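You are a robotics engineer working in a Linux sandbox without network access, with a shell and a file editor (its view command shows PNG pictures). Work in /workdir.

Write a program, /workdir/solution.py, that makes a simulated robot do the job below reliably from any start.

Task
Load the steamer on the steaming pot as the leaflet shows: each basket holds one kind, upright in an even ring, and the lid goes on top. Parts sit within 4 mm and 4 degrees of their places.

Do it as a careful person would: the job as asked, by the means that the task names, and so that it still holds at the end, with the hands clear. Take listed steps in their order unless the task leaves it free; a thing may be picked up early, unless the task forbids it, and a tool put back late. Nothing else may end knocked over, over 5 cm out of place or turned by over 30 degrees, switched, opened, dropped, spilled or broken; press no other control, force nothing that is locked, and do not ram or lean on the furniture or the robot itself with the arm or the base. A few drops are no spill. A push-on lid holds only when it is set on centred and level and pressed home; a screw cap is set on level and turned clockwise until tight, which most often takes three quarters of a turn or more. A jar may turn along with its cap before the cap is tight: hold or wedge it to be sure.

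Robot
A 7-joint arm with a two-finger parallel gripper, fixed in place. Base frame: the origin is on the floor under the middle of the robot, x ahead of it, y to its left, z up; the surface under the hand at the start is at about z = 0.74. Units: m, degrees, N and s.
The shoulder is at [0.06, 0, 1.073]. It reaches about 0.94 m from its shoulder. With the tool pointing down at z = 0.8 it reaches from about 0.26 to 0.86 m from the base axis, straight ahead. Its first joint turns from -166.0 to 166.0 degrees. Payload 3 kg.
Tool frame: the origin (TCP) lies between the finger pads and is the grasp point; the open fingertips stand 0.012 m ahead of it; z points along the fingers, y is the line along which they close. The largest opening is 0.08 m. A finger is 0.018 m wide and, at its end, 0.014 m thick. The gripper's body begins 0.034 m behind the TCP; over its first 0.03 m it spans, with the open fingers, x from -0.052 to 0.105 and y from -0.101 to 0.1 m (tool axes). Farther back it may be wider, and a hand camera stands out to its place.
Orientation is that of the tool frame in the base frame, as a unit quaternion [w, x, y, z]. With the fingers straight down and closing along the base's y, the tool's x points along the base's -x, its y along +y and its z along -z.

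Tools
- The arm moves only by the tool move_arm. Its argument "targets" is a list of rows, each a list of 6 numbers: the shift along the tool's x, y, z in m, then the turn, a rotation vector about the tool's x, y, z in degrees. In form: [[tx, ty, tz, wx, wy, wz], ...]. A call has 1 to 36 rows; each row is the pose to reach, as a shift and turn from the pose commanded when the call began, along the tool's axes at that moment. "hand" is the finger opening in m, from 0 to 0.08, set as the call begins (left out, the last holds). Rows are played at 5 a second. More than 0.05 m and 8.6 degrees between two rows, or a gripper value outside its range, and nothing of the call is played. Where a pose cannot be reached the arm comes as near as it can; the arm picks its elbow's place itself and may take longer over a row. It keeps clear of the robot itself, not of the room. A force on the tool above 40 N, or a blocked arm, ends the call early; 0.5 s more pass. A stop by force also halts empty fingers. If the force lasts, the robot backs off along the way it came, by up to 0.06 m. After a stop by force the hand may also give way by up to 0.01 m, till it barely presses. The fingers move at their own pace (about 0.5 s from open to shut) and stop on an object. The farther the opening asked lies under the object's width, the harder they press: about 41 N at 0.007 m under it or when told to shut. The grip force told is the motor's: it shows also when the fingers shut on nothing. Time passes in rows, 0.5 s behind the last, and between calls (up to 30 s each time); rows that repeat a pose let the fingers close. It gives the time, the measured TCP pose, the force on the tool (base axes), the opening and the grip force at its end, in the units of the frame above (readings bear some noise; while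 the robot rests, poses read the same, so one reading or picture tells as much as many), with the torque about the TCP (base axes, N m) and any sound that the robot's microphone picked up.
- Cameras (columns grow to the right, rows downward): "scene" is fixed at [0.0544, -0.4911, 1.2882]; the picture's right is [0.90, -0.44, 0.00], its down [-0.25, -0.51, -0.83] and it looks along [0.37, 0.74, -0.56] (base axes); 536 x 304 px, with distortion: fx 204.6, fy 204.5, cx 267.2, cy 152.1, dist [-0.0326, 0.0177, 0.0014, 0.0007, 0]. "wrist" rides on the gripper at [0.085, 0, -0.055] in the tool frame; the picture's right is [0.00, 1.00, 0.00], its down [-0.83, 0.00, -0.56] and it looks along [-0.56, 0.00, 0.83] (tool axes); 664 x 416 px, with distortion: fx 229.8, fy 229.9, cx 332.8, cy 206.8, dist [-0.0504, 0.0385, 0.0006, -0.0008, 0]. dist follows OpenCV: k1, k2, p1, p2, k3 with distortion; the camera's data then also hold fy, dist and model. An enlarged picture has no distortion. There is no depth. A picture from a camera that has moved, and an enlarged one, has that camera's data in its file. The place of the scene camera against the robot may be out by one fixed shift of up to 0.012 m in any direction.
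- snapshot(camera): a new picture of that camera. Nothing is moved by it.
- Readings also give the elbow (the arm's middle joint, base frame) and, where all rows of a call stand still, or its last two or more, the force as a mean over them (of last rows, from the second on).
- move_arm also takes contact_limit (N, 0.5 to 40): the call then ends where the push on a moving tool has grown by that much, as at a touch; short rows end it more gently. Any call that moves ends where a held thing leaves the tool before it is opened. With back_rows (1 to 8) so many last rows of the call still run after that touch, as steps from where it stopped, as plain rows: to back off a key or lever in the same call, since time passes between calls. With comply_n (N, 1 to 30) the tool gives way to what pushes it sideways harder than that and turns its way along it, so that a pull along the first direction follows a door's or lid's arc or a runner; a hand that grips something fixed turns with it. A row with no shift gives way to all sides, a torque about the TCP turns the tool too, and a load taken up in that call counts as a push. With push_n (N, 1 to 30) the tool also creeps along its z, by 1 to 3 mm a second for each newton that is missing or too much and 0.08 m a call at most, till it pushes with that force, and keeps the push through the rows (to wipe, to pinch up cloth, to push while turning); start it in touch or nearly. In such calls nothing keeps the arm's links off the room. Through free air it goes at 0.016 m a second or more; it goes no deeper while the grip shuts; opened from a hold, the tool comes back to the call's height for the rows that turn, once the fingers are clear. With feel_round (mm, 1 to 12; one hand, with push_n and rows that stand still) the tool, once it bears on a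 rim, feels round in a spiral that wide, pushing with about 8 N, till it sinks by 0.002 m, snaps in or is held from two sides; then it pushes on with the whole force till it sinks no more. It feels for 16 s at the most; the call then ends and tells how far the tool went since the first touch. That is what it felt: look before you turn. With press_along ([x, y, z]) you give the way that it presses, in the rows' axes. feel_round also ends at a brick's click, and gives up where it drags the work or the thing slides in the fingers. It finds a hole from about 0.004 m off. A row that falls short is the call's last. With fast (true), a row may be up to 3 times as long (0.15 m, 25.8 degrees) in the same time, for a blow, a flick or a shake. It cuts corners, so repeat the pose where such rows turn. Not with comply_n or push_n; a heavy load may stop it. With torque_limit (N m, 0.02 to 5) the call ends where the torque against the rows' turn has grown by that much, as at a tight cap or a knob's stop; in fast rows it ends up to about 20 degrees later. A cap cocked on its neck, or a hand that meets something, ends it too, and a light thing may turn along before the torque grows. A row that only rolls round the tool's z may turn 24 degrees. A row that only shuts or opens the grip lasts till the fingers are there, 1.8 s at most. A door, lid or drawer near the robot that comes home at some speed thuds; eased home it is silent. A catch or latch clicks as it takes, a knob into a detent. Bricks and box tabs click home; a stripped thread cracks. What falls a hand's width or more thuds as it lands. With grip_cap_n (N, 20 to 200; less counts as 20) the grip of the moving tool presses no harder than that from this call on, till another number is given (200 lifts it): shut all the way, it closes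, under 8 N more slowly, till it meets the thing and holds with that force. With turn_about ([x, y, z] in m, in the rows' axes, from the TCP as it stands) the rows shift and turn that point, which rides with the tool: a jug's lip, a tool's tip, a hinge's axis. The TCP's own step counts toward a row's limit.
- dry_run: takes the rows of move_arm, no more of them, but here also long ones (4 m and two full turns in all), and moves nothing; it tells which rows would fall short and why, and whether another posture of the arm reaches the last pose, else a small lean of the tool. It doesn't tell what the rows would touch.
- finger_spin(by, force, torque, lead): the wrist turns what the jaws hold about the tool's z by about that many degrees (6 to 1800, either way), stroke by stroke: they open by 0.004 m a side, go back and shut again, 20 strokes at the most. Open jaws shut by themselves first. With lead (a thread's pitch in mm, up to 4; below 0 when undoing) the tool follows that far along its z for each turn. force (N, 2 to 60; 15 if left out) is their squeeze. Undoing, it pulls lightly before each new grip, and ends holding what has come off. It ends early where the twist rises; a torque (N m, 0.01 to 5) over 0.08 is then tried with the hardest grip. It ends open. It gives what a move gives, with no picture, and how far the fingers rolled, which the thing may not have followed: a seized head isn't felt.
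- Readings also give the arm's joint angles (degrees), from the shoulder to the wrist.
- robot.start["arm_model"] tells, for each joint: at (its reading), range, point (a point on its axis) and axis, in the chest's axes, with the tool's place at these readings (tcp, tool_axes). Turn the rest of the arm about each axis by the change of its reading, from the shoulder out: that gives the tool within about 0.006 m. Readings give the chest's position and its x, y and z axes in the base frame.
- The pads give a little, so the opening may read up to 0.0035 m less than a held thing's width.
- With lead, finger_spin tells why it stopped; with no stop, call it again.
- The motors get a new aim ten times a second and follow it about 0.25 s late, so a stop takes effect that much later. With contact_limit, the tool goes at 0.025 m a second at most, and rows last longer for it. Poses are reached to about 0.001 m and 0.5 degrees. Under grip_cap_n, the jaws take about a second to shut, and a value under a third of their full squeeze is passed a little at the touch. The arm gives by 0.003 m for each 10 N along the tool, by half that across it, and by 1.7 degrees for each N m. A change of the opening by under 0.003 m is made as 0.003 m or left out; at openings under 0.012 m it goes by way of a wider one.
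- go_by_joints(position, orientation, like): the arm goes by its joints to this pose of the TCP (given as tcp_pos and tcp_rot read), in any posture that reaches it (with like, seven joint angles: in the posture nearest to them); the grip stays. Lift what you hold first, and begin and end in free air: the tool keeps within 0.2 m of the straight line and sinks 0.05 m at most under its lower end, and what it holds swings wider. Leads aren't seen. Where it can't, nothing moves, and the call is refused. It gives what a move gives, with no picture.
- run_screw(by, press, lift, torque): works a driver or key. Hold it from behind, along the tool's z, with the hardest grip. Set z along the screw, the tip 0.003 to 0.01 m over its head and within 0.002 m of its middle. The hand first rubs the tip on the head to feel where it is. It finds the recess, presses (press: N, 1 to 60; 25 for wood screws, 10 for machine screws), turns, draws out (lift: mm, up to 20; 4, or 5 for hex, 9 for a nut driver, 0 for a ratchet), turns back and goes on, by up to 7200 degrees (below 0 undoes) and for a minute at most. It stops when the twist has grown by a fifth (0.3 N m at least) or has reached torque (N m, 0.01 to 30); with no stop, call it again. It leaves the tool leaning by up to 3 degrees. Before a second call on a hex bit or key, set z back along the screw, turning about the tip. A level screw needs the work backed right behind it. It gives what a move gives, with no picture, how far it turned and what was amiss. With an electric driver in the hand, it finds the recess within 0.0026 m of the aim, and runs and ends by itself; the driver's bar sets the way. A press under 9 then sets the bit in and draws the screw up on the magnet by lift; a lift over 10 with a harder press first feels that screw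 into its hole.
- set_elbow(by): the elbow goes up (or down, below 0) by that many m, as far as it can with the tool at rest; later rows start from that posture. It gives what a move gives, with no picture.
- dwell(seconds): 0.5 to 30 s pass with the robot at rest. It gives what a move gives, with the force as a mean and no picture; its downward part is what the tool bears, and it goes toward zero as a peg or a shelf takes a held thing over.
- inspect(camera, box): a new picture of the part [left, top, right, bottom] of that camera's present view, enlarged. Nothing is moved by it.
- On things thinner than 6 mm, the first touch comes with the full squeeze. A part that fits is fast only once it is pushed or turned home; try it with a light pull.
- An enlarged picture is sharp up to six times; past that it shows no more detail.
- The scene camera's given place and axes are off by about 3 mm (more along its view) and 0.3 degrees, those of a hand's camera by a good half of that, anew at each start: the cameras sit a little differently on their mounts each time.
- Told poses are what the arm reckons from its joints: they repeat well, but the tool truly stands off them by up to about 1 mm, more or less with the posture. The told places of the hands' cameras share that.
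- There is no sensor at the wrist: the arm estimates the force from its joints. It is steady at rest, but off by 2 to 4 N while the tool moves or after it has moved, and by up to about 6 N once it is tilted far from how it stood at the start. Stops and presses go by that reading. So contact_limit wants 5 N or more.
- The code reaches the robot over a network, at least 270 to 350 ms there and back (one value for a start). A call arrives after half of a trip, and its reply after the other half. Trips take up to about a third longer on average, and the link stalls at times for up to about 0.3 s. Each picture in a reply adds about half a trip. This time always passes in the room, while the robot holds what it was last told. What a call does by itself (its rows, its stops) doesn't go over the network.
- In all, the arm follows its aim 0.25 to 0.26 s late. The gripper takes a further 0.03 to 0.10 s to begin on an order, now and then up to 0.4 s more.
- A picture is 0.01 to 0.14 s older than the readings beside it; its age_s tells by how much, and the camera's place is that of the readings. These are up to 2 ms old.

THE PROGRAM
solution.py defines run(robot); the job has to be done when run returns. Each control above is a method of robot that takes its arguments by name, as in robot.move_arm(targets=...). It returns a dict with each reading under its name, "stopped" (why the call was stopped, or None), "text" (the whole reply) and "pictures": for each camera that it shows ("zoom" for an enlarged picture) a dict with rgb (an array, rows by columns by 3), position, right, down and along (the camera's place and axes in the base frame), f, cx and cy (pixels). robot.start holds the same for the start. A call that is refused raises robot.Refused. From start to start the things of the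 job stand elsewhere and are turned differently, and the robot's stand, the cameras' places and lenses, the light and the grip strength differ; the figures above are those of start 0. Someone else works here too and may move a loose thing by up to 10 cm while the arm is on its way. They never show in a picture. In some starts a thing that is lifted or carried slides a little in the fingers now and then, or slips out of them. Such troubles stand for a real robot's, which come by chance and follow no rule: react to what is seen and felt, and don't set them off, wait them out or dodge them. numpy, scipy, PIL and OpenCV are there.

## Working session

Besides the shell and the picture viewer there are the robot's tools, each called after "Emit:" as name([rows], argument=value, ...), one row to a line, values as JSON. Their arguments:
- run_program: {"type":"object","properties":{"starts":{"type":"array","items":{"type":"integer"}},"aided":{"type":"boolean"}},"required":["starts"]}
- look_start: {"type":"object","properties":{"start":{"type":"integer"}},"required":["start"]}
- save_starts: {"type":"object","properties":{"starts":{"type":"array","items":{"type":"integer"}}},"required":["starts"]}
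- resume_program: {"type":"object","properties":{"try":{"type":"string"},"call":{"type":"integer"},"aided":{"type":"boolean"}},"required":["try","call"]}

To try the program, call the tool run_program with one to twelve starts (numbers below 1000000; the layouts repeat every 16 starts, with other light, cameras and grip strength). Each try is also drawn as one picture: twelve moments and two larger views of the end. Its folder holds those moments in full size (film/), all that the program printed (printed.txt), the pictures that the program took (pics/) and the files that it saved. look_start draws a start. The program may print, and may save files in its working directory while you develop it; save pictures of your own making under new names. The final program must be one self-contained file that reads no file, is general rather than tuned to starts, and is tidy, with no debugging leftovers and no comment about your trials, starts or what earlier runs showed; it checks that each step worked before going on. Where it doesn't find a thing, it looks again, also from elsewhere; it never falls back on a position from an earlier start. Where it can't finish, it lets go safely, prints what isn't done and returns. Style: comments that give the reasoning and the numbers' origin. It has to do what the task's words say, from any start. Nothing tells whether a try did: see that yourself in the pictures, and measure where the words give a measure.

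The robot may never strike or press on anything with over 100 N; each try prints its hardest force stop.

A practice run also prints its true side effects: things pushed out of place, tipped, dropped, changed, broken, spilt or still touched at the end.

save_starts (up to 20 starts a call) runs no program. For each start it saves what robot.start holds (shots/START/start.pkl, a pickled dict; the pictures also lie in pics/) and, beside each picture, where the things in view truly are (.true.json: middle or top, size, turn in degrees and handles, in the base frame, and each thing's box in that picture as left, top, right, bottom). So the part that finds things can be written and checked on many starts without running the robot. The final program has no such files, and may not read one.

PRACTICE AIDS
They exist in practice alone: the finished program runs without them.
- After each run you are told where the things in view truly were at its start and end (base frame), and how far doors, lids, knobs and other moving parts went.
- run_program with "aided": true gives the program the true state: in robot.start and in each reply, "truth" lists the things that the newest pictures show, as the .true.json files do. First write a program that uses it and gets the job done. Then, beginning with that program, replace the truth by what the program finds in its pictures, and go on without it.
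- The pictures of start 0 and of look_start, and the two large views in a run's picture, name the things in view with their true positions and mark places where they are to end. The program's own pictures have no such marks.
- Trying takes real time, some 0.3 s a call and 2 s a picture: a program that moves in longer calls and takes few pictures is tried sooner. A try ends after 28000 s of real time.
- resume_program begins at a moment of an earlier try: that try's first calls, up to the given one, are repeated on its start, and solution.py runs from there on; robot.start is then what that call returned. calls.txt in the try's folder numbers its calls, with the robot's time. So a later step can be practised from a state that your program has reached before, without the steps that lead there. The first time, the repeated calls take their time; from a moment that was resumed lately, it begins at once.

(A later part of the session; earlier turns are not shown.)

```bash
cd /workdir && cat src/p4_scene.py
```

```text
# ---------------------------------------------------------------------------------------------
# The table and what stands on it
# ---------------------------------------------------------------------------------------------

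# Maps of the table have cells of 4 mm and cover all that the arm can reach in front and beside it.
CELL = 4 * MM
MAP_CORNER = np.array([-0.3, -1.1, 0.0])
MAP = MAP_CORNER + CELL * np.dstack([*np.mgrid[:350, :550], np.zeros((350, 550))])
MAP_REACH = np.linalg.norm((MAP - SHOULDER)[..., :2], axis=-1)

FAR = 0.08                  # things farther off than this are of no concern to the hand

# The leaflet on its stand, measured in pictures.
LEAFLET_WIDTH, LEAFLET_TOP, LEAFLET_LEAN = 0.43, 0.27, 29.0


def on_map(image, points):
    """A map's values under the points."""
    cells = (points[..., :2] - MAP_CORNER[:2]) / CELL
    return np.nan_to_num(look_up(image.astype(np.float32), cells[..., ::-1]))


def disc(radius, hole=-1.0):
    reach = int(radius / CELL)
    distance = CELL * np.hypot(*np.mgrid[-reach:reach + 1, -reach:reach + 1])
    return ((distance <= radius) & (distance > hole)).astype(np.float32)


def inside(mask, margin):
    return cv2.erode(mask, disc(margin).astype(np.uint8)) > 0


def mean_over(image, kernel):
    return cv2.filter2D(image.astype(np.float32), -1, kernel / kernel.sum())


def peaks(score, least, spacing):
    """The cells where a map is best within that spacing, with their scores, the best first."""
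    score, found = score.copy(), []
    while score.max() > least:
        cell = np.unravel_index(score.argmax(), score.shape)
        found.append((cell, score[cell]))
        cv2.circle(score, (int(cell[1]), int(cell[0])), int(spacing / CELL), 0, -1)
    return found


def largest_patch(mask):
    """The cells of a mask's largest connected patch, once specks and threads are taken off."""
    mask = cv2.morphologyEx(mask.astype(np.uint8), cv2.MORPH_OPEN, np.ones((3, 3)))
    count, labels, sizes, _ = cv2.connectedComponentsWithStats(mask)
    if count < 2:
        raise Setback("the table or the slate is not in the pictures")
    return np.argwhere(labels == 1 + sizes[1:, cv2.CC_STAT_AREA].argmax())


def table_pixels(picture):
    """The table is the largest blue thing in view."""
    colours = picture.colours[np.isfinite(picture.colours[..., 0])]
    blueness = colours[:, 2] - colours[:, 1]
    return colours[blueness > max(0.2, 0.65 * np.percentile(blueness, 95))]


def dumpling_likeness(kind, seen):
    """Seen from above, half of an open dumpling is filling, so its wrapper counts for more."""
    return kind.colour.likeness(seen) * (1.6 if kind is YELLOW else 1)


def dumplings_in(basket, kind, pictures):
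    """Roughly where dumplings of that kind lie in a basket.  Each one found is left out of the
    pictures before the next is looked for."""
    grid = CELL * np.dstack([*np.mgrid[-22:23, -22:23], np.zeros((45, 45))])
    within = np.linalg.norm(grid, axis=-1) < BASKET_INNER - 0.5 * kind.radius
    found = []
    for _ in range(dict(LAYERS)[kind]):
        filled = within * np.mean([mean_over(dumpling_likeness(kind, picture.sample(
            basket.at(BASKET_FLOOR + 0.02) + grid)), disc(kind.radius)) for picture in pictures], axis=0)
        for cell, _ in peaks(filled, 0.4, 1.0):
            guess = Thing(kind, basket.at(BASKET_FLOOR) + grid[cell], UP)
            found.append(centred(pictures, guess, leeway(16, 16, 2)))
            pictures = [picture.without([found[-1].hull(2 * MM)]) for picture in pictures]
    return found


@dataclass
class Slab:
    """An upright box: its middle, its bearing and its half sizes."""
    middle: np.ndarray
    turn: float
    half: np.ndarray

    def excess(self, points):
        return np.abs((points - self.middle) @ self.axes.T) - self.half

    @property
    def axes(self):
        return np.array([heading(self.turn), heading(self.turn + 90), UP])

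    def distance(self, points):
        return beyond(*np.moveaxis(self.excess(points), -1, 0))

    def hull(self, margin=0.0):
        signs = np.array(list(itertools.product((-1, 1), repeat=3)))
        return self.middle + signs * (self.half + margin) @ self.axes


@dataclass
class Leaflet:
    """The middle of the leaflet's lower edge, and the bearing in which a reader faces it."""
    foot: np.ndarray
    facing: float

    def distance(self, points):
        right, back, up = np.moveaxis(
            (points - self.foot) @ np.array([heading(self.facing - 90), heading(self.facing), UP]).T, -1, 0)
        lean = np.radians(LEAFLET_LEAN)
        return beyond(up * np.sin(lean) - back * np.cos(lean), np.abs(right) - LEAFLET_WIDTH / 2,
                      np.maximum(up - LEAFLET_TOP, back - 0.25))

    def hull(self, margin=0.0):
        top = LEAFLET_TOP * (UP + np.tan(np.radians(LEAFLET_LEAN)) * heading(self.facing))
        return np.array([self.foot + side * (LEAFLET_WIDTH / 2 + margin) * heading(self.facing - 90) + corner
                         for side in (-1, 1)
                         for corner in (-margin * heading(self.facing), top + margin * UP, top * [1, 1, 0])])


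class Survey:
    """Finds things in a sweep of pictures from above, by laying each picture onto level maps."""

    def __init__(self, pictures, height):
        self.height = height
        self.pictures = [picture for picture in pictures if len(table_pixels(picture)) > 8000]
        if not self.pictures:
            raise Setback("the table is not in the pictures")
        for picture in self.pictures:       # even out the exposures: the table gets 4.85
            picture.colours[..., 0] += 4.85 - np.median(table_pixels(picture)[:, 0])
        views = self.views(0.0)
        self.open_table = np.max([TABLE.likeness(seen) for seen, _ in views], axis=0)
        outline = cv2.convexHull(largest_patch(self.open_table > 0.5)[:, ::-1].astype(np.int32))
        self.table = cv2.fillConvexPoly(np.zeros(MAP.shape[:2], np.uint8), outline, 1)

    def views(self, above):
        """Each picture's colours on a level plane, and a weight that favours steep views."""
        plane = MAP + (self.height + above) * UP
        views = []
        for picture in self.pictures:
            seen = picture.sample(plane)
            steep = unit(picture.origin - plane)[..., 2] ** 4
            views.append((seen, np.where(np.isfinite(seen[..., 0]), steep, 0)))
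        return views

    @staticmethod
    def slate_in(seen):
        """The slate is 0.45 darker than the table, and a white bun that much brighter."""
        return SLATE.likeness(seen) * np.nan_to_num(np.clip((4.9 - seen[..., 0]) / 0.15, 0, 1))

    def slate(self):
        views = self.views(SLATE_THICKNESS)
        share = (sum(self.slate_in(seen) * weight for seen, weight in views)
                 / (sum(weight for _, weight in views) + 0.01))
        cells = largest_patch(cv2.erode(self.table, np.ones((5, 5))) * share > 0.5)
        middle, size, turn = cv2.minAreaRect(cells.astype(np.float32))
        return Slab(MAP_CORNER + np.r_[np.multiply(middle, CELL), self.height], turn,
                    np.r_[np.multiply(size, CELL) / 2, SLATE_THICKNESS])

    def spots(self, above, likeness, radius, least):
        """Places where a disc has some colour, with the table or the slate and no more of that
        colour round it."""
        ring = disc(radius + 22 * MM, radius + 8 * MM)
        total, weights = 0.0, 0.03
        for seen, weight in self.views(above):
            slate = self.slate_in(seen)
            like = likeness(seen) * (1 - slate)
            alone = np.clip(mean_over(TABLE.likeness(seen) + slate, ring) / 0.55, 0, 1) * np.clip(
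                1.3 - 2.5 * mean_over(like, ring), 0, 1)
            weight = cv2.erode(weight, disc(0.7 * radius).astype(np.uint8))
            total = total + weight * np.minimum(mean_over(like, disc(radius)), 1) * alone
            weights = weights + weight
        score = cv2.erode(self.table, np.ones((5, 5))) * (MAP_REACH < 1.0) * total / weights
        return [(MAP[cell] + self.height * UP, value)
                for cell, value in peaks(score, least, min(2.4 * radius, radius + 60 * MM))]

    def dumplings(self, kind, slate):
        def likeness(seen):
            bright = np.nan_to_num(np.clip((seen[..., 0] - 4.85) / 0.25, 0, 1))
            return dumpling_likeness(kind, seen) * (bright if kind is WHITE else 1)

        return [Thing(kind, foot + SLATE_THICKNESS * UP * (slate.distance(foot) <= 0), UP, score=score)
                for foot, score in self.spots(0.02, likeness, kind.radius, 0.45)]

    def bamboo(self):
        """The baskets and the lid; only a basket shows slats."""
        things = []
        for foot, score in self.spots(0.035, BAMBOO.likeness, BASKET.radius, 0.5):
            stripes = max(slat_direction([picture], Thing(BASKET, foot, UP))[1]
                          for picture in sorted(self.pictures, key=lambda p: apart(p.origin, foot))[:5])
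            things.append(Thing(BASKET if stripes > 0.05 else LID, foot, UP, score=score))
        return things

    def pot(self, bamboo):
        """The steel disc of the pot's size that stands with the baskets, if there is one."""
        for foot, _ in self.spots(0.045, STEEL.likeness, POT.radius, 0.4):
            if any(0.15 < apart(foot, thing.foot) < 0.4 for thing in bamboo):
                return Thing(POT, foot, UP)
        return None

    def leaflet(self, pot):
        """The leaflet stands behind the pot; the table shows before its foot and past its ends."""
        half = LEAFLET_WIDTH / 2
        marks = [(side, sign * depth, -sign) for side in np.linspace(-0.9, 0.9, 10) * half
                 for depth in mm(3, 10, 25) for sign in (-1, 1)]
        marks += [(side * (half + sign * depth), 0.008, 2 * sign) for side in (-1, 1)
                  for depth in mm(4, 12, 30) for sign in (-1, 1)]
        right, back, sign = np.array(marks).T

        def feet(trials):
            return pot.foot + trials[:, 1:2] * heading(trials[:, 0]) + trials[:, 2:] * heading(trials[:, 0] - 90)

        def score(trials):
            points = (feet(trials)[:, None] + back[:, None] * heading(trials[:, :1])
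                      + right[:, None] * heading(trials[:, :1] - 90))
            return on_map(self.open_table, points) @ sign

        best = search(score, [azimuth(pot.foot), 0.22, 0.0], [50, 0.12, 0.2], count=6000)
        return Leaflet(feet(best[None])[0], best[0])

    def clutter(self, known):
        """Points that fill whatever else stands on the table: a column reaches as high as no
        picture shows the table, or a known thing, through it."""
        hulls = [thing.hull(15 * MM) for thing in known]
        clear = [np.float32(picture.covered_by(hulls) | cv2.erode(
            np.uint8(TABLE.likeness(picture.colours) > 0.3), np.ones((3, 3)))) for picture in self.pictures]
        # The table's blue side makes its outline up to 30 mm too wide.
        points = MAP[inside(self.table, 0.045)] + self.height * UP
        columns = [np.zeros((1, 3))]
        for _ in range(20):
            points = points + 8 * MM * UP
            for picture, mask in zip(self.pictures, clear):
                points = points[~(look_up(mask, picture.project(points)) > 0.5)] if len(points) else points
            columns.append(points)
        return cKDTree(np.vstack(columns))


class Scene:
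    """What is known to stand on the table, and how much room it leaves."""

    def __init__(self):
        self.height = TABLE_HEIGHT
        self.table = self.slate = self.leaflet = self.clutter = None
        self.stack = []         # the pot and what has been set on it for good
        self.loaded = []        # the dumplings in the top basket
        self.loose = []

    def remove(self, thing):
        self.loose = [other for other in self.loose if other is not thing]
        self.loaded = [other for other in self.loaded if other is not thing]

    def handles(self):
        pot = self.stack[0]
        return Slab(pot.at(HANDLE_HEIGHT), pot.turn, mm(26, 107, 8))

    def room(self, points, without=None):
        """How far each point lies from all but the ground and the one thing left out."""
        middle = points.reshape(-1, 3).mean(axis=0)
        spread = np.linalg.norm(points - middle, axis=-1).max()
        things = [thing for thing in self.stack + self.loaded + self.loose if thing is not without
                  and np.linalg.norm(thing.middle - middle) < spread + 1.2 * thing.kind.radius + FAR]
        clutter = self.clutter.query(points, distance_upper_bound=FAR)[0] - 5 * MM
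        return np.min([np.minimum(clutter, FAR)] + [
            thing.distance(points) for thing in [self.leaflet, self.handles(), *things]], axis=0)

    def above_ground(self, points):
        """Height over the table or the slate, whose edges are known to about 3 mm."""
        on_slate = self.slate.excess(points)[..., :2].max(axis=-1) < 3 * MM
        return points[..., 2] - self.height - SLATE_THICKNESS * on_slate

    def ground_under(self, piece):
        """The least height that a dumpling can rest on."""
        top = self.stack[-1]
        in_basket = top.kind is BASKET and apart(piece.middle, top.foot) < BASKET_INNER
        return top.foot[2] + BASKET_FLOOR if in_basket else self.height

    def singled_out(self, pictures, piece):
        """The pictures without what stands before a dumpling, and without others of its kind."""
        others = [thing for thing in self.stack + self.loaded + self.loose
                  if thing.kind is not piece.kind
                  or np.linalg.norm(thing.middle - piece.middle) > piece.kind.radius]
        hulls = [(thing, hull) for thing in others for hull in thing.convex_pieces()
                 if apart(thing.foot, piece.foot) < 0.2]
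        return [picture.without([
            hull for thing, hull in hulls if thing.kind is piece.kind
            or (hull[:, 2].max() > piece.middle[2]
                and (hull.mean(axis=0) - piece.middle)[:2] @ (picture.origin - piece.middle)[:2] > 0)], 2)
            for picture in pictures]

    def share_seen(self, eye, thing):
        """How much of a dumpling's outline no other thing hides from an eye."""
        sight = unit(eye - thing.middle)
        outline = replace(thing, foot=thing.middle, axis=sight).circle(0.8 * thing.kind.radius, 0, 10)[0]
        rays = outline[:, None] + unit(eye - outline)[:, None] * np.arange(0.005, 0.1, 0.004)[:, None]
        return (self.room(rays, without=thing) > 0).all(axis=1).mean()

    def free_spots(self, start):
        """Level places in easy reach where a dumpling has room all round, with what speaks against
        each: little room, and a long way from the start."""
        points = MAP + self.height * UP
        fit = (inside(self.table, 0.07) & (MAP_REACH > 0.38) & (MAP_REACH < 0.7)
               & (np.abs(self.slate.excess(points)[..., :2].max(axis=-1)) > 0.035)
               & (np.linalg.norm(points - self.stack[0].foot, axis=-1) > 0.21))
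        points[..., 2] -= self.above_ground(points)
        room = np.zeros(fit.shape)
        room[fit] = self.room(points[fit] + 0.015 * UP)
        merit = (room > 0.04) * (10 + room / 0.02 - np.linalg.norm(points - start, axis=-1) / 0.15)
        return [(points[cell], merit.max() - value) for cell, value in peaks(merit, 0.0, 0.04)[:12]]
```

```bash
cd /workdir && sed -n 1,330p src/p5_job.py
```

```text
# ---------------------------------------------------------------------------------------------
# Moving among the things, and looking at them
# ---------------------------------------------------------------------------------------------

APPROACH = 0.05             # the hand comes and goes straight along its fingers for this far
CREDIBLE = 0.4              # share of a part's edges that must suit a pose; a true one gets 0.6 to 1
SURVEY_HEIGHT = 1.12        # of the TCP: a hand's width over the leaflet and the finished steamer


class Camera:
    """Takes the wrist camera's pictures and knows its colour cast and its error on its mount."""

    def __init__(self, arm):
        self.arm = arm
        data, tool = arm.robot.start["pictures"]["wrist"], axes_of(arm.pose)
        self.place = (data["position"] - arm.pose[:3]) @ tool
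        self.axes = np.array([data["right"], data["down"], data["along"]]) @ tool
        self.focal, self.centre = data["f"], np.array([data["cx"], data["cy"]])
        self.corner = np.array(np.shape(data["rgb"])[1::-1]) - 1
        self.cast = np.zeros(3, np.float32)
        self.mount = np.zeros(6)

    def eye(self, pose):
        return pose[:3] + axes_of(pose) @ self.place

    def pose_to_see(self, point, distance, yaw, pitch, lower):
        """The pose that shows a point from that distance, so many degrees under the middle row."""
        tool = axes_of(make_pose(point, yaw, pitch))
        sight = heading(lower)[:2] @ self.axes[[2, 1]]
        return make_pose(point - tool @ (distance * sight + self.place), yaw, pitch)

    def picture(self, data):
        """A picture without the fingers and the gripper's front."""
        # The camera's place tells where the arm has settled since its last reading.
        tool = np.array([data["right"], data["down"], data["along"]]).T @ self.axes
        self.arm.pose = pose_from(data["position"] - tool @ self.place, tool, self.arm.pose[3])
        picture = Picture(data, self.arm.pose)
        picture.remount(self.mount)
        picture.colours -= self.cast
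        # The fingers are taken 2 mm farther in, where they squeeze what they hold out of shape.
        return picture.without([picture.pose[:3] + piece[piece[:, 2] > -45 * MM] @ axes_of(picture.pose).T
                                for piece in hand_pieces(self.arm.opening - 4 * MM)[:5]], 7)

    def snapshot(self):
        return self.picture(self.arm.robot.snapshot(camera="wrist")["pictures"]["wrist"])

    def zoom(self, thing, margin=0.02):
        """An enlarged picture of a thing and that margin round it."""
        pose = self.arm.pose
        local = (thing.hull(margin) - self.eye(pose)) @ axes_of(pose) @ self.axes.T
        pixels = self.centre + self.focal * local[:, :2] / np.maximum(local[:, 2:], 0.01)
        first = np.clip(pixels.min(axis=0), 0, self.corner - 60)
        last = np.clip(pixels.max(axis=0), first + 60, self.corner)
        box = [int(value) for value in (*first, *last)]
        return self.picture(self.arm.robot.inspect(camera="wrist", box=box)["pictures"]["zoom"])

    def balance(self, pictures):
        """Take the colour cast out of these pictures and all later ones."""
        table = np.vstack([table_pixels(picture) for picture in pictures])
        if not len(table):
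            raise Setback("the table is not in the pictures")
        change = np.r_[0.0, np.median(table[:, 1:], axis=0) - TABLE_HUE].astype(np.float32)
        self.cast += change
        for picture in pictures:
            picture.colours -= change


class Worker:
    """The arm, its camera and what it knows of the table."""

    def __init__(self, robot):
        self.arm = Arm(robot)
        self.camera = Camera(self.arm)
        self.scene = Scene()
        self.held = None        # the part in the hand, in tool axes
        self.source = None      # the pose at which it was taken
        self.surveys = 0
        self.false_alarms = []  # places where a close look did not find what the survey showed

    # -- planning ------------------------------------------------------------------------------

    def room(self, poses, points, without=None):
        """The least room of points that ride with the tool.  The ground's height is known far
        better than the places of things, so a millimetre over it counts as four."""
        poses = np.atleast_2d(poses)
        points = poses[:, None, :3] + points @ axes_of(poses).transpose(0, 2, 1)
        return min(self.scene.room(points, without).min(), 4 * self.scene.above_ground(points).min())

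    def arm_fits(self, pose):
        """Whether the joints allow a pose with the forearm clear of everything."""
        balls = self.arm.posture(pose)
        return balls is not None and self.scene.room(balls).min() > FOREARM_RADIUS + 12 * MM

    def cheapest(self, options, trouble):
        """Of (cost, pose, ...) options, the best once the slow trouble(pose, ...) is added."""
        best, lowest = None, np.inf
        for cost, *option in sorted(options, key=lambda option: option[0]):
            if cost >= lowest:
                break
            cost += trouble(*option)
            if cost < lowest:
                best, lowest = option, cost
        return best

    def tightness(self, pose, points, without=None, least=3 * MM, plenty=15 * MM):
        """What speaks against working at a pose: 0 with plenty of room, 3 with the least."""
        way = [backed(pose, share * APPROACH) for share in (0, 0.4, 1)]
        if not (self.arm_fits(way[0]) and self.arm_fits(way[-1])):
            return np.inf
        room = self.room(way, points, without)
        return 3 * max(plenty - room, 0) / (plenty - least) if room >= least else np.inf

    def turning(self, yaw):
        """A small cost, so that the wrist does not turn more than it has to."""
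        return abs(yaw - self.arm.pose[3]) / 300

    def still_held(self):
        """A dumpling's light grip can read as none, so then the camera has the last word."""
        if self.arm.squeeze > 0.6 or self.held.kind not in DUMPLINGS:
            return self.arm.squeeze > 0.6
        piece = out_of_tool(self.held, self.arm.pose)
        seen = self.camera.zoom(piece).sample(piece.circle(0.4 * piece.kind.radius, piece.kind.waist, 12)[0])
        return piece.kind.colour.likeness(seen).mean() > 0.2

    def move(self, *poses, **options):
        """A move that has to arrive, and with the held part."""
        why = self.arm.follow(poses, **options)
        if self.held and not self.still_held():
            name, self.held = self.held.kind.name, None
            self.arm.hand(max(self.arm.opening + 8 * MM, 0.02))
            raise Setback(f"the {name} slipped out of the fingers")
        if why:
            raise Setback(f"the arm stopped: {why}")

    def travel(self, goal):
        """Go to a pose in free air: straight if that way is clear, else over the things."""
        start = self.arm.pose
        points = hand_points(self.arm.opening)
        if self.held:
            points = np.vstack([points, self.held.hull()])
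        needed = min(0.02, 0.8 * self.room([start, goal], points))
        routes = [[start, goal]]
        for height in np.arange(max(start[2], goal[2]), SURVEY_HEIGHT + 0.08, 0.03):
            over = [make_pose([*pose[:2], height], pose[3]) for pose in (start, goal)]
            routes.append([start, *map(within_reach, over[:1] + subdivide(over, 0.05, 45)), goal])
        for route in routes:
            path = subdivide(route, 0.015, 8.0) or [goal]
            if self.room(path, points) >= needed and all(map(self.arm_fits, path[1:])):
                self.move(*route[1:])
                self.arm.raise_elbow()
                return
        raise Setback("there is no clear way for the hand")

    # -- looking -------------------------------------------------------------------------------

    def sweep(self, azimuths, radius, yaw):
        """Pictures from above, with the TCP that far out and the hand turned that far from the arm."""
        pictures = []
        for angle in sorted(azimuths, reverse=azimuth(self.arm.pose) > np.mean(azimuths)):
            # At a pitch of 22 the fingers leave free all that lies straight under the camera.
            self.arm.swing(within_reach(make_pose(
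                SHOULDER * [1, 1, 0] + radius * heading(angle) + SURVEY_HEIGHT * UP, angle + yaw, 22)))
            pictures.append(self.camera.snapshot().without(
                [thing.hull(3 * MM) for thing in self.scene.stack[1:]]))
        return pictures

    def rise(self):
        """Take the hand up to where it clears everything."""
        pose = self.arm.pose
        self.move(*map(within_reach, subdivide(
            [pose, make_pose([*pose[:2], SURVEY_HEIGHT], pose[3])], 0.05, 45)))

    def survey(self):
        """Look over the whole table, each time from other places, and note all that is on it."""
        scene = self.scene
        offset = wrap(11.0 * self.surveys, 30.0)
        self.surveys += 1
        self.rise()
        self.arm.hand(0.015)        # nearly shut fingers hide the least
        pictures = self.sweep(np.arange(-90, 91, 30) + offset, 0.56, 0)
        self.camera.balance(pictures)
        # With the hand turned round, the camera stands over the far half of the table.
        angles = [azimuth(picture.pose) for picture in pictures if len(table_pixels(picture)) > 40000]
        if angles:
            pictures += self.sweep(np.arange(min(angles), max(angles) + 15, 25), 0.6, 180)
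        survey = Survey(pictures, scene.height)
        scene.table, scene.slate, bamboo = survey.table, survey.slate(), survey.bamboo()
        open_pot = survey.pot(bamboo) if len(scene.stack) < 2 else None
        if open_pot:
            scene.stack = [open_pot]
        elif not scene.stack:
            raise Setback("the pot is not in the pictures")
        scene.leaflet = scene.leaflet or survey.leaflet(scene.stack[0])
        scene.loose = [thing for thing in bamboo if apart(thing.foot, scene.stack[0].foot) > 0.12]
        large = [scene.leaflet, *scene.stack, *scene.loose]
        scene.loose += [piece for kind in DUMPLINGS for piece in survey.dumplings(kind, scene.slate)
                        if min(thing.distance(piece.middle) for thing in large) > 0]
        for thing in scene.loose:
            thing.score -= 0.3 * sum(apart(thing.foot, place) < 0.015 for place in self.false_alarms)
        scene.clutter = survey.clutter([scene.slate, scene.leaflet, *scene.stack, *scene.loose])
        self.arm.hand(0.06)
        if open_pot:
            self.measure_pot()

    def measure_pot(self):
        """See the pot from all round; that also shows how the camera sits on its mount."""
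        scene, pot = self.scene, self.scene.stack[0]
        pictures = []
        for turn, distance, pitch in ((190, 0.2, 0), (180, 0.3, 25), (100, 0.2, 0), (10, 0.2, 0),
                                      (0, 0.3, 30), (-80, 0.2, 0)):
            self.travel(within_reach(self.camera.pose_to_see(
                pot.at(POT.height), distance, azimuth(pot.foot) + turn, pitch, -8)))
            pictures.append(self.camera.zoom(pot, 0.03))
        mount, found, agreed = calibrate(pictures, pot)
        if agreed < 0.6:
            raise Setback("the pot's rim does not show clearly")
        self.camera.mount = mount
        # The bars' bearing is taken toward the right of one who reads the leaflet.
        right = scene.leaflet.facing - 90
        found.turn = right + wrap(handle_direction(pictures, found) - right, 180)
        scene.stack, scene.height = [found], found.foot[2]

    def two_views(self, thing):
        """Enlarged pictures of a thing from two sides."""
        small = thing.kind in DUMPLINGS
        # (distance, pitch, degrees under the picture's middle), the best first.  A dumpling's
        # outline tells most from the side; a basket has to be seen down to its floor.
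        views = (((0.175, 0, 10), (0.175, 20, 10), (0.23, 0, 0), (0.23, 25, 5), (0.3, 20, 0)) if small
                 else ((0.25, 20, -6), (0.25, 5, 0), (0.32, 20, -6)))
        target = thing.middle if small else thing.at(thing.kind.rims[0][1])
        points = hand_points(self.arm.opening)

        def trouble(pose):
            if not self.arm_fits(pose) or self.room(pose, points) < 0.02:
                return np.inf
            return 6 * (1 - self.scene.share_seen(self.camera.eye(pose), thing)) if small else 0.0

        pictures = []
        for _ in range(2):
            options = []
            for rank, (distance, pitch, lower) in enumerate(views):
                for yaw in yaws_at(target, self.arm.pose[3], 15):
                    pose = self.camera.pose_to_see(target, distance, yaw, pitch, lower)
                    # Lines of sight 55 (35) degrees apart fix the depth as well as the rest.
                    narrow = sum(max((55 if small else 35) - angle_between(
                        unit(self.camera.eye(pose) - target), unit(other.origin - target)), 0)
                        for other in pictures)
                    options.append((0.4 * rank + self.turning(yaw) + narrow / 12, pose))
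            best = self.cheapest(options, trouble)
            if not best:
                raise Setback(f"the {thing.kind.name} cannot be seen from close by")
            self.travel(best[0])
            pictures.append(self.camera.zoom(thing, 0.025))
        return pictures

    def fit_lying(self, pictures, piece):
        """Take a dumpling's pose from the pictures, if they bear it out; gives how well they do."""
        found, agreed = find_dumpling(self.scene.singled_out(pictures, piece), piece,
                                      self.scene.ground_under(piece))
        if agreed > CREDIBLE:
            piece.foot, piece.axis = found.foot, found.axis
        return agreed

    def measure(self, thing):
        """Measure a thing from close by; gives the pictures."""
        pictures = self.two_views(thing)
        if thing.kind in DUMPLINGS:
            agreed = self.fit_lying(pictures, thing)
        else:
            on_table = thing.foot[2] < self.scene.height + 0.01
            found, agreed = (find_round(pictures, thing, leeway(35, 35, 3), 1) if on_table
                             else find_round(pictures, thing, leeway(12, 12, 8), 7))
            if agreed > CREDIBLE:
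                # What shows within 1.5 degrees of level rests on something level.
                rim = thing.kind.rims[0][1]
                thing.axis = found.axis if found.tilt > 1.5 else UP
                thing.foot = found.at(rim) - rim * thing.axis
        if agreed <= CREDIBLE:
            self.false_alarms.append(thing.foot)
            raise Setback(f"the {thing.kind.name} is not where it was")
        return pictures

    def confirm(self, thing):
        """A last look on the way in: someone may have moved the thing since it was measured."""
        if thing.kind not in DUMPLINGS:
            found, agreed = find_round([self.camera.zoom(thing)], thing, leeway(4, 4, 2), 1)
        elif self.scene.share_seen(self.camera.eye(self.arm.pose), thing) > 0.6:
            found, agreed = fit_dumpling(self.scene.singled_out([self.camera.zoom(thing)], thing),
                                         thing, near(thing, leeway(1, 1, 0.5), 2))
        else:
            return
        if agreed < CREDIBLE or apart(found.middle, thing.middle) > 4 * MM:
            raise Setback(f"the {thing.kind.name} is not where it was")

    def look_at_held(self):
        """See where the part now lies in the hand.  One picture tells little along its line of
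        sight, so the part is taken to lie as it was gripped unless that does not suit the picture."""
        pictures = [self.camera.zoom(out_of_tool(self.held, self.arm.pose))]
        pose, axes = self.arm.pose, axes_of(self.arm.pose)
        guess = out_of_tool(self.held, pose)
        if guess.kind is BASKET:
            # Closing on the curved wall swivels a basket about the grip; its slats show how far.
            swivel = wrap(slat_direction(pictures, guess)[0] - guess.turn, 180)
            guess = out_of_tool(self.held, pose + [0, 0, 0, swivel, 0, 0])
        if guess.kind in DUMPLINGS:
            pictures = self.scene.singled_out(pictures, guess)
            found, agreed = fit_dumpling(pictures, guess, near(guess, leeway(0.1, 0.1, 0.3, axes), 1))
        else:
            found, agreed = find_round(pictures, guess, leeway(1.5, 1, 4, axes), 2.5)
        if agreed < 0.7:
            slid = leeway(3, 1, 14, axes)
            other, better = (fit_dumpling(pictures, centred(pictures, guess, slid), near(guess, slid / 4, 1))
                             if guess.kind in DUMPLINGS else find_round(pictures, guess, slid, 10))
            if better > agreed + 0.15:
                found, agreed = other, better
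        if agreed < CREDIBLE:
            raise Setback(f"the {guess.kind.name} does not show in the hand")
        if found.kind is BASKET:
            found.turn = slat_direction(pictures, found)[0]
        self.held = into_tool(found, pose)
        return found

    # -- gripping ------------------------------------------------------------------------------

    def close_on(self, kind):
        """A dumpling is pressed by about 1 N for each mm, and the jaws' own play is half a mm:
        where the grip comes out too light, close again, tighter."""
        for tighter in mm(0, 1, 2):
            self.arm.hand(kind.grip - tighter)
            self.arm.settle()
```

```bash
cd /workdir && sed -n 330,650p src/p5_job.py
```

```text
            self.arm.settle()
            if self.arm.squeeze > 1.2:
                return
            self.arm.hand(max(kind.grip + 7 * MM, 0.02))
        raise Setback(f"the fingers missed the {kind.name}")

    def take(self, thing, grip, opening):
        """Come in along the fingers, looking again on the way, close on the thing and lift it."""
        arm = self.arm
        arm.hand(opening)
        self.travel(backed(grip, APPROACH))
        self.confirm(thing)
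        self.move(grip, step=0.01, contact_limit=10)
        self.confirm(thing)
        self.close_on(thing.kind)
        self.held, self.source = into_tool(thing, arm.pose), arm.pose
        if thing.kind in DUMPLINGS:     # closing centres it between the pads
            self.held.foot[1] -= self.held.middle[1]
        self.scene.remove(thing)
        self.move(backed(arm.pose, APPROACH), step=0.015)

    def let_go(self, pose, opening):
        """Lower the held part to a pose of the tool, open and leave.  Gives the part as it was left."""
        self.move(backed(pose, 0.012), step=0.01, contact_limit=10)
        # A touch in the last stretch is the part meeting what it is to stand on.
        self.arm.follow([pose], step=0.004, contact_limit=8)
        thing, self.held = out_of_tool(self.held, self.arm.pose), None
        self.arm.hand(opening)
        self.move(backed(self.arm.pose, APPROACH), step=0.015)
        return thing


# ---------------------------------------------------------------------------------------------
# The job
# ---------------------------------------------------------------------------------------------

# With its fingers at the table, the hand can pitch from -25 (camera down) to 45 degrees.
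PITCHES = np.arange(-25, 46, 5.0)
WALL_GRIP = (75.7 * MM, 41 * MM)    # middle of a basket's wall, 15 mm under its rim
KNOB_GRIP = 49 * MM                 # the fingertips stay 3 mm over the lid's dome
RING_SLACK = 2 * MM                 # half of what is allowed; the basket's own error comes on top


def misplacement(piece, places):
    """How far a dumpling is from each place.  A degree of tilt counts as a mm, and heights are
    measured to 3 mm."""
    off = piece.foot - places
    return (np.linalg.norm(off[:, :2], axis=1) + np.maximum(np.abs(off[:, 2]) - 3 * MM, 0)
            + piece.tilt * MM)


def awkwardness(piece, tilt):
    """What speaks against letting a dumpling go at that tilt.  Within its tipping angle it
    rights itself; beyond that it is best left lying as it lay."""
    return np.where(tilt < piece.kind.tipping, tilt / 12, 8 + np.abs(tilt - piece.tilt) / 12)


def tilts_at_pitches(axis):
    """The tilts of an axis that rides with the tool, at each of PITCHES."""
    return np.array([angle_between(axes_of(make_pose(UP, 0, pitch)) @ axis, UP) for pitch in PITCHES])


class Job(Worker):
    """The leaflet's steps."""

    # -- dumplings -----------------------------------------------------------------------------

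    def plan_grip(self, piece, pitches=PITCHES):
        """The best (pose, opening) at which to take a dumpling so that it can be stood upright."""
        kind, options = piece.kind, []
        for yaw, pitch in itertools.product(yaws_at(piece.foot, bearing(piece.axis), 10), pitches):
            pose = make_pose(piece.at(kind.waist if piece.tilt < 60 else kind.height / 2.4), yaw, pitch)
            axis = piece.axis @ axes_of(pose)
            if abs(axis[1]) > 0.25:         # the pads have to meet it square, at its widest
                continue
            cost = self.turning(yaw) + 4 * abs(axis[1]) + abs(pitch) / 40
            if piece.tilt < UPRIGHT:
                cost += abs(pitch) / 12 + 1.5 * (abs(pitch) > 10)
            else:
                cost += (awkwardness(piece, tilts_at_pitches(axis)) + np.abs(PITCHES) / 40).min()
            # The pads reach 12 mm past the TCP; the waist best lies about halfway there.
            options += [(cost + 0.4 * i + 0.8 * j, backed(pose, back), 2 * kind.radius + spare)
                        for i, back in enumerate(mm(5, 7, 9)) for j, spare in enumerate(mm(14, 6))]
        return self.cheapest(options, lambda pose, opening: self.tightness(
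            pose, hand_points(opening), piece, least=0.0 if piece in self.scene.loaded else 3 * MM))

    def take_dumpling(self, piece):
        self.measure(piece)
        plan = self.plan_grip(piece)
        if not plan:
            self.false_alarms.append(piece.foot)
            raise Setback(f"the hand has no room at a {piece.kind.name}")
        self.take(piece, *plan)

    def release_pose(self, spot, yaw, pitch, drop):
        """The pose that holds the dumpling's middle over a spot, its lowest point that far up."""
        piece = out_of_tool(self.held, make_pose(np.zeros(3), yaw, pitch))
        return make_pose(spot + drop * UP - [*piece.middle[:2], piece.lowest], yaw, pitch)

    def set_aside(self):
        """Put the held dumpling on a free spot, as nearly upright as the hand can turn it."""
        piece = out_of_tool(self.held, self.arm.pose)
        opening = 2 * piece.kind.radius + 12 * MM
        tilts = tilts_at_pitches(self.held.axis)
        costs = awkwardness(piece, tilts) + np.abs(PITCHES) / 40
        options = []
        for spot, against in self.scene.free_spots(piece.foot):
            for yaw, k in itertools.product(yaws_at(spot, azimuth(spot), 30), np.argsort(costs)[:6]):
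                # One that stays lying is best left across the arm, which can pitch farthest so.
                along = abs(heading(yaw) @ heading(azimuth(spot))) * (tilts[k] > piece.kind.tipping)
                pose = self.release_pose(spot, yaw, PITCHES[k], 0.0)
                options += [(costs[k] + against + along + self.turning(yaw) + drop / (4 * MM),
                             shifted(pose, drop * UP)) for drop in mm(1.5, 4, 7)]
        points = hand_points(opening)
        plan = self.cheapest(options, lambda pose: self.tightness(pose, points))
        if not plan:
            raise Setback(f"there is no free spot for a {piece.kind.name}")
        self.travel(backed(plan[0], APPROACH))
        piece = self.let_go(plan[0], opening)
        self.scene.loose.append(piece)
        return piece

    def set_in_basket(self, place):
        """Stand the held dumpling on its place, with the fingers along the ring."""
        kind = self.held.kind
        opening = 2 * kind.radius + 4 * MM
        pitch = PITCHES[tilts_at_pitches(self.held.axis).argmin()]
        outward = bearing(place - self.scene.stack[-1].foot)
        options = [(self.turning(yaw), self.release_pose(place, yaw, pitch, 1 * MM))
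                   for yaw in yaws_at(place, outward, 10)]
        points = hand_points(opening)
        plan = self.cheapest(options, lambda pose: self.tightness(pose, points, least=0.0, plenty=6 * MM))
        if plan:
            self.travel(backed(plan[0], APPROACH))
        if not plan or self.look_at_held().tilt > UPRIGHT:
            return False
        self.scene.loaded.append(self.let_go(self.release_pose(place, *plan[0][3:5], 1 * MM), opening))
        return True

    def bring(self, piece, place):
        """Bring a dumpling to its place; one that cannot be gripped from above, upright, is first
        stood on a free spot and gripped anew."""
        for _ in range(5):
            self.take_dumpling(piece)
            if piece.tilt < UPRIGHT and abs(self.arm.pose[4]) < 12 and self.set_in_basket(place):
                return
            piece = self.set_aside()
        raise Setback(f"a {piece.kind.name} will not stand up")

    def candidates(self, kind, count):
        """The loose parts of a kind that showed most plainly, no more of them than there can be."""
        found = [thing for thing in self.scene.loose if thing.kind is kind]
        return sorted(found, key=lambda thing: -thing.score)[:count]

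    def clear_round_pot(self):
        """Move away the dumplings that the hand could not get at beside the growing steamer."""
        scene, pot = self.scene, self.scene.stack[0]
        for layer, (kind, count) in enumerate(LAYERS):
            for piece in self.candidates(kind, count):
                scene.stack = [pot] + [Thing(BASKET, pot.at(POT.height + i * BASKET.height), UP)
                                       for i in range(layer + 1)]
                hemmed = apart(piece.foot, pot.foot) < 0.15 or (
                    apart(piece.foot, pot.foot) < 0.32 and not self.plan_grip(piece, [0.0]))
                scene.stack = [pot]
                if hemmed:
                    self.take_dumpling(piece)
                    self.set_aside()

    def look_into_basket(self, kind, count):
        """Measure the top basket's dumplings; gives its places, and how far each is from each."""
        scene, basket = self.scene, self.scene.stack[-1]
        pictures = self.measure(basket)
        places = basket.at(BASKET_FLOOR) + RING_RADIUS * heading(
            basket.turn + (np.arange(count) + 0.5) * 360 / count)
        scene.loaded = dumplings_in(basket, kind, pictures)
        doubtful = [piece for piece in scene.loaded if self.fit_lying(pictures, piece) < 0.5
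                    or misplacement(piece, places).min() > RING_SLACK]
        for piece in doubtful:
            if self.fit_lying(self.two_views(piece), piece) <= CREDIBLE:
                scene.remove(piece)
        return places, np.reshape([misplacement(piece, places) for piece in scene.loaded], (-1, count))

    def fill(self, kind, count):
        """Load the top basket, looking after each dumpling whether all stand on their places."""
        scene, corrections = self.scene, 0
        for _ in range(count + 6):
            places, errors = self.look_into_basket(kind, count)
            pairs = sorted(zip(*linear_sum_assignment(errors)), key=lambda pair: -errors[pair])
            # A ring that keeps needing help is given a little more slack.
            if pairs and errors[pairs[0]] > RING_SLACK * (1 if corrections < 2 else 1.5):
                corrections += 1
                self.bring(scene.loaded[pairs[0][0]], places[pairs[0][1]])
            elif len(pairs) == count:
                return
            else:
                spare = self.candidates(kind, count - len(pairs))
                if not spare:
                    raise Setback(f"a {kind.name} is missing")
                free = places[min(set(range(count)) - {place for _, place in pairs})]
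                self.bring(min(spare, key=lambda piece: apart(piece.foot, free)), free)
        raise Setback(f"the ring of {kind.name}s is not even")

    # -- baskets and lid -----------------------------------------------------------------------

    def seat(self, kind):
        """Where the next part belongs: on the pot's axis, as far as the part under it lets it."""
        pot, top = self.scene.stack[0], self.scene.stack[-1]
        foot = top.at(top.kind.height - FOOT_DEPTH)
        foot[:2] += np.clip(pot.foot[:2] - foot[:2], -0.8 * MM, 0.8 * MM)
        return Thing(kind, foot, UP, pot.turn)

    def seating_pose(self, part, pose, seat, turn):
        """The pose of the tool after the motion that turns the part by that much about the
        vertical, levels it and puts it on its seat."""
        rotation = (Rotation.from_rotvec(turn * UP, degrees=True)
                    * Rotation.from_rotvec(np.cross(part.axis, UP))).as_matrix()
        return pose_from(seat.foot + rotation @ (pose[:3] - part.foot), rotation @ axes_of(pose),
                         pose[3] + turn)

    def move_onto(self, part, seat):
        """Carry a basket by its wall, or the lid by its knob, and set it on its seat."""
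        basket = part.kind is BASKET
        opening = 0.03 if basket else 0.05
        points, options = hand_points(opening), []
        for yaw, side in itertools.product(yaws_at(part.foot, 0, 10), (-1, 1) if basket else (0,)):
            axes = Rotation.from_rotvec(np.cross(UP, part.axis)).as_matrix() @ axes_of(make_pose(UP, yaw))
            grip = pose_from(part.at(WALL_GRIP[1] if basket else KNOB_GRIP)
                             + side * WALL_GRIP[0] * axes[:, 1], axes, yaw)
            for end in yaws_at(seat.foot, yaw + (seat.turn - part.turn) * basket, 180 if basket else 30):
                options.append((self.turning(yaw) + abs(end - yaw) / 200, grip,
                                self.seating_pose(part, grip, seat, end - yaw)))
        plan = self.cheapest(options, lambda *poses: sum(
            self.tightness(pose, points, part, plenty=0.025) for pose in poses))
        if not plan:
            raise Setback(f"the hand has no room at the {part.kind.name}")
        self.take(part, plan[0], opening)
        self.travel(backed(plan[1], 0.6 * APPROACH))
        part = self.look_at_held()
        pose = self.seating_pose(part, self.arm.pose, seat, wrap(seat.turn - part.turn, 180) * basket)
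        self.move(shifted(pose, 0.02 * UP))
        part = self.let_go(pose, opening)
        self.scene.loose.append(part)
        return part

    def add_to_stack(self, kind):
        """Set the next basket or the lid on the steamer, again if need be, till it sits true."""
        scene = self.scene
        seat = self.seat(kind)
        left = len(LAYERS) + 1 - len(scene.stack) if kind is BASKET else 1
        spare = self.candidates(kind, left)
        # If one is missing from the table, it was left on the steamer when something went wrong.
        if len(spare) < left:
            spare = [replace(seat)]
            scene.loose += spare
        part = min(spare, key=lambda thing: apart(thing.foot, seat.foot))
        for attempt in range(5):
            pictures = self.measure(part)
            if kind is BASKET:
                part.turn = slat_direction(pictures, part)[0]
            # A third of the 4 mm and 4 degrees allowed, since the dumplings' errors come on top.
            slack = 1.3 if attempt < 3 else 2.5
            if (apart(part.foot, seat.foot) < slack * MM and abs(part.foot[2] - seat.foot[2]) < 2.5 * MM
                    and part.tilt < 1.5 and (kind is LID or abs(wrap(part.turn - seat.turn, 180)) < slack)):
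                part.turn = seat.turn + wrap(part.turn - seat.turn, 180)
                scene.remove(part)
                scene.stack.append(part)
                scene.loaded = []
                return
            part = self.move_onto(part, seat)
        raise Setback(f"the {kind.name} will not sit true")

    # -- the whole -----------------------------------------------------------------------------

    def free_hand(self):
        """Draw back, and put down whatever the hand still holds."""
        arm = self.arm
        arm.follow([within_reach(backed(arm.pose, 0.6 * APPROACH))], step=0.015)
        if self.held and self.held.kind in DUMPLINGS:
            self.set_aside()
        elif self.held:
            self.travel(backed(self.source, APPROACH))
            self.let_go(self.source, arm.opening + 0.025)

    def steps(self):
        yield "making room round the pot", self.clear_round_pot
        for number, (kind, count) in enumerate(LAYERS, 1):
            yield f"basket {number}", partial(self.add_to_stack, BASKET)
            yield f"the ring of {count} {kind.name}s", partial(self.fill, kind, count)
        yield "the lid", partial(self.add_to_stack, LID)


def run(robot):
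    job = Job(robot)
    steps = list(job.steps())
    setbacks, surveyed = 0, False
    while steps and setbacks < 16:
        try:
            if not surveyed:
                if setbacks:
                    job.free_hand()
                job.survey()
                surveyed = True
            steps[0][1]()
            steps.pop(0)
        except (Setback, robot.Refused) as why:
            print(f"At {steps[0][0]}: {why}; looking again.")
            setbacks, surveyed = setbacks + 1, False
    if steps:
        with contextlib.suppress(Setback, robot.Refused):
            job.free_hand()
        print("Not done: " + ", ".join(name for name, _ in steps) + ".")
    else:
        print("The steamer is loaded.")
```

```bash
cd /workdir && cat work/dev.py work/mk.sh work/odd.py work/r.py work/ed.py work/lg.sh; ls; ls runs 2>/dev/null | tail
```

```text
# ---- development log ----
import time as _time, pickle as _pickle, traceback as _tb
_log=open('dev.txt','w',buffering=1); _T0=_time.time(); _state={}
np.set_printoptions(precision=1,suppress=True,linewidth=200)
def _say(*a): print('%6.1f'%_state['arm'].reading['time'] if 'arm' in _state else '', 'c%d p%d'%(_state.get('calls',0),_state.get('pics',0)),*a,file=_log)
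def _t(t): return '%s %s tilt %.1f turn %.1f'%(t.kind.name[:6],t.foot*1e3,t.tilt,t.turn)
def _p(p): return str(np.r_[p[:3]*1e3,p[3:]])
def _truth(t):
    T=[x for x in _state.get('truth') or [] if x['name'].split()[-1]==t.kind.name.split()[-1] and (t.kind not in DUMPLINGS or t.kind.name.split()[0] in x['name'])]
    if not T: return ''
    c=t.at(t.kind.height/2); x=min(T,key=lambda x:np.linalg.norm(c-x['centre']))
    return ' | err %s true tilt %s yaw %s'%((c-x['centre'])*1e3,x['tilt'],x['yaw']) if np.linalg.norm(c-x['centre'])<.05 else ''
def _wrap(cls,name,after):
    f=getattr(cls,name) if cls else globals()[name]
    def g(*a,**k):
        r=f(*a,**k); after(r,*a,**k); return r
    if cls: setattr(cls,name,g)
    else: globals()[name]=g
_wrap(Worker,'measure',lambda r,s,t,**k:_say('measure',_t(t),'ag %.2f'%_state['ag'],_truth(t)))
_wrap(Worker,'fit_lying',lambda r,s,p,t:r<.55 and _say(' fit_lying ag %.2f'%r,_t(t)))
_wrap(Worker,'confirm',lambda r,s,t:_say(' confirm','ag %.2f'%_state['ag']))
_wrap(None,'agreement',lambda r,*a:_state.update(ag=r))
_wrap(Worker,'look_at_held',lambda r,s:_say(' held: mid',s.held.middle*1e3,'axis',s.held.axis*57.3,_t(r),'ag %.2f'%_state['ag'],'F',s.arm.reading['grip_force'],_truth(r)))
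_wrap(Worker,'take',lambda r,s,t,g,o:_say(' took',_p(g),'open %.0f gap %.1f F %.1f'%(o*1e3,s.arm.opening*1e3,s.arm.reading['grip_force']),'Fs',_state.pop('Fs',''),'mid',s.held.middle*1e3,'J',s.arm.reading['joint angles']))
_wrap(Worker,'let_go',lambda r,s,p,o:_say(' let go',_p(p),_t(r),_truth(r)))
_wrap(Worker,'survey',lambda r,s:_say('SURVEY h %.1f mount'%(s.scene.height*1e3),s.camera.mount*1e3,_t(s.scene.stack[0]),_truth(s.scene.stack[0]),'\n   '+' '.join('%s(%.0f,%.0f)%.2f'%(t.kind.name[0],*t.foot[:2]*1e3,t.score) for t in s.scene.loose),len(s.scene.clutter.data)))
def _ring(r,s,kind,n):
    b=s.scene.stack[-1]; n=dict(LAYERS)[kind]; P=b.at(BASKET_FLOOR)+RING_RADIUS*heading(b.turn+(np.arange(n)+.5)*360/n)
    _say('RING',' '.join('%s t%.0f'%((t.foot-min(P,key=lambda p:apart(p,t.foot)))*1e3,t.tilt) for t in s.scene.loaded))
_wrap(Job,'look_into_basket',_ring)
_wrap(Job,'add_to_stack',lambda r,s,k:_say('STACKED',(s.scene.stack[-1].foot-s.scene.stack[0].foot)*1e3,'turn %.1f'%(s.scene.stack[-1].turn-s.scene.stack[0].turn)))
def _tail(t): return repr('|'.join(l for l in t.split('\n')[8:] if not l.startswith(('joints allow','chest','elbow','joint angles')))[:300])
def _fol(r,s,poses,**k):
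    if r: _say('STOP',r,'goal',_p(poses[-1]),'at',_p(s.pose),s.reading['joint angles'],s.reading['force'],_tail(s.reading['text']))
_wrap(Arm,'follow',_fol)
def _sb(r,s,*a):
    _say('SETBACK',*a,'ag %.2f'%_state.get('ag',0)); _state['sb']=_state.get('sb',0)+1
    if _state['sb']>4: raise RuntimeError('too many setbacks')
_wrap(Setback,'__init__',_sb)
_wrap(Arm,'__init__',lambda r,s,robot:_state.update(arm=s))
class _Robot:
    def __init__(s,r): s.r=r; s.start=r.start; s.Refused=r.Refused
    def __getattr__(s,n):
        def g(**k):
            if _state.get('calls',0)>900: raise RuntimeError('too many calls')
            r=getattr(s.r,n)(**k); _state['calls']=_state.get('calls',0)+1; _state['pics']=_state.get('pics',0)+(n in('snapshot','inspect'))
            if n=='dwell' or n=='move_arm' and k.get('hand',1)<.0375 and r['grip_force']>.15: _state.setdefault('Fs',[]).append(r['grip_force'])
            if r.get('stopped') and not ('left the tool' in r['stopped'] and 1<r['grip_force']<4): _say('stopped',r['stopped'][:60],'F',r['grip_force'],'gap',r['finger_gap'])
            if r.get('truth'): _state['truth']=r['truth']
            if 'sound' in r['text'].lower() or 'heard' in r['text'].lower(): _say('SOUND',repr(r['text'][-200:]))
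            return r
        return g
_run=run
def run(robot):
    try: _run(_Robot(robot))
    except Exception: _say(_tb.format_exc()); print(_tb.format_exc()[-600:])
    print('real %.0f'%(_time.time()-_T0))
cd /workdir; if [ "$1" = final ]; then cat src/p*.py > solution.py; else cat src/p*.py work/dev.py > solution.py; fi; python3 -m py_compile solution.py && wc -l solution.py; rm -rf __pycache__
import sys,re
# odd.py RUN [from to]: only the lines out of the ordinary, with the lines just before them
L=[l.rstrip() for l in open('/workdir/runs/%s/dev.txt'%sys.argv[1]) if ' confirm ' not in l or float(l.split()[-1])<.6]
def odd(l):
    if re.search('SETBACK|STOP|SOUND|fit_lying|confirm',l): return True
    m=re.search(r'err \[([^\]]*)\]',l)
    if m and 'let go' not in l and 'SURVEY' not in l and max(abs(float(x)) for x in m[1].split())>2: return True
    if 'measure' in l and float(re.search(r'tilt (\S+)',l)[1])>2: return True
    if 'held' in l and 'ag' in l and float(re.search(r'ag (\S+)',l)[1])<.6: return True
    if 'Fs' in l and any(5<float(x)<15 for x in re.search(r'Fs \[([^\]]*)',l)[1].replace(',',' ').split()): return True
    if 'RING' in l and any(max(abs(float(x)) for x in v.split()[:2])>1.8 for v in re.findall(r'\[([^\]]*)\]',l)): return True
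    return False
def fmt(l): return re.sub(r' +',' ',re.sub(r' J \[.*| turn \S+| yaw \S+','',l).replace('true tilt','tt').replace('[ ','['))[:210]
if len(sys.argv)>3:
    for l in L:
        try: t=float(l.split()[0])
        except Exception: t=last
        last=t
        if float(sys.argv[2])<=t<=float(sys.argv[3]): print(fmt(l))
else:
    for l in L:
        if odd(l): print(fmt(l))
exec(open('/workdir/work/h.py').read())
import json,re
from pv import pics,grid
def data(path):
    p=json.load(open(path.replace('.png','.json'))); p['rgb']=cv2.imread(path)[:,:,::-1].copy(); return p
class Run:
    def __init__(s,name,mount=np.zeros(6)):
        s.name=name; s.files=pics(name); s.mount=np.array(mount)
        st=pickle.load(open('/workdir/shots/%s/start.pkl'%name.split('start')[1],'rb'))
        class Rb: start=st
        s.arm=Arm(Rb); s.cam=Camera(s.arm)
        t=np.vstack([table_pixels(Picture(data(f),np.zeros(6))) for f in s.files[:6]])
        s.cast=np.r_[0,np.median(t[:,1:],0)-TABLE_HUE].astype(np.float32)
    def pic(s,n):
        d=data(s.files[n-1]); P=Picture(d,np.zeros(6)); u,_,v=np.linalg.svd(P.told_axes.T@s.cam.axes); tool=u@v
        P.pose=pose_from(P.told_origin-tool@s.cam.place,tool,0); P.remount(s.mount); P.colours-=s.cast; P.rgb=d['rgb']; return P
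def vec(s): return np.array([float(x) for x in s.split()])
def sub(path,old,new,count=1):
    path='/workdir/src/'+path if not path.startswith('work') else '/workdir/'+path
    s=open(path).read()
    assert s.count(old)>=1,('missing',old[:70])
    assert count!=1 or s.count(old)==1,('many',old[:70])
    open(path,'w').write(s.replace(old,new))
def between(path,start,end,new):
    path='/workdir/src/'+path
    s=open(path).read(); i=s.index(start); j=s.index(end,i) if end else len(s)
    open(path,'w').write(s[:i]+new+s[j:])
H,A,S,C,J='p1_head.py','p2_arm.py','p3_see.py','p4_scene.py','p5_job.py'
# lg.sh RUN [from] [to]: the log without routine lines
grep -v " confirm " runs/$1/dev.txt | awk -v a=${2:-0} -v b=${3:-99999} '$1+0>=a && $1+0<=b || /^   /' | sed 's/ J \[.*//; s/true tilt/tt/; s/  */ /g' | cut -c1-${W:-190}
pics
runs
shots
solution.py
src
start0
work
013_start4
014_start4
015_start4
016_start4
017_start2
017_start4
018_start0
018_start5
018_start6
018_start9
```

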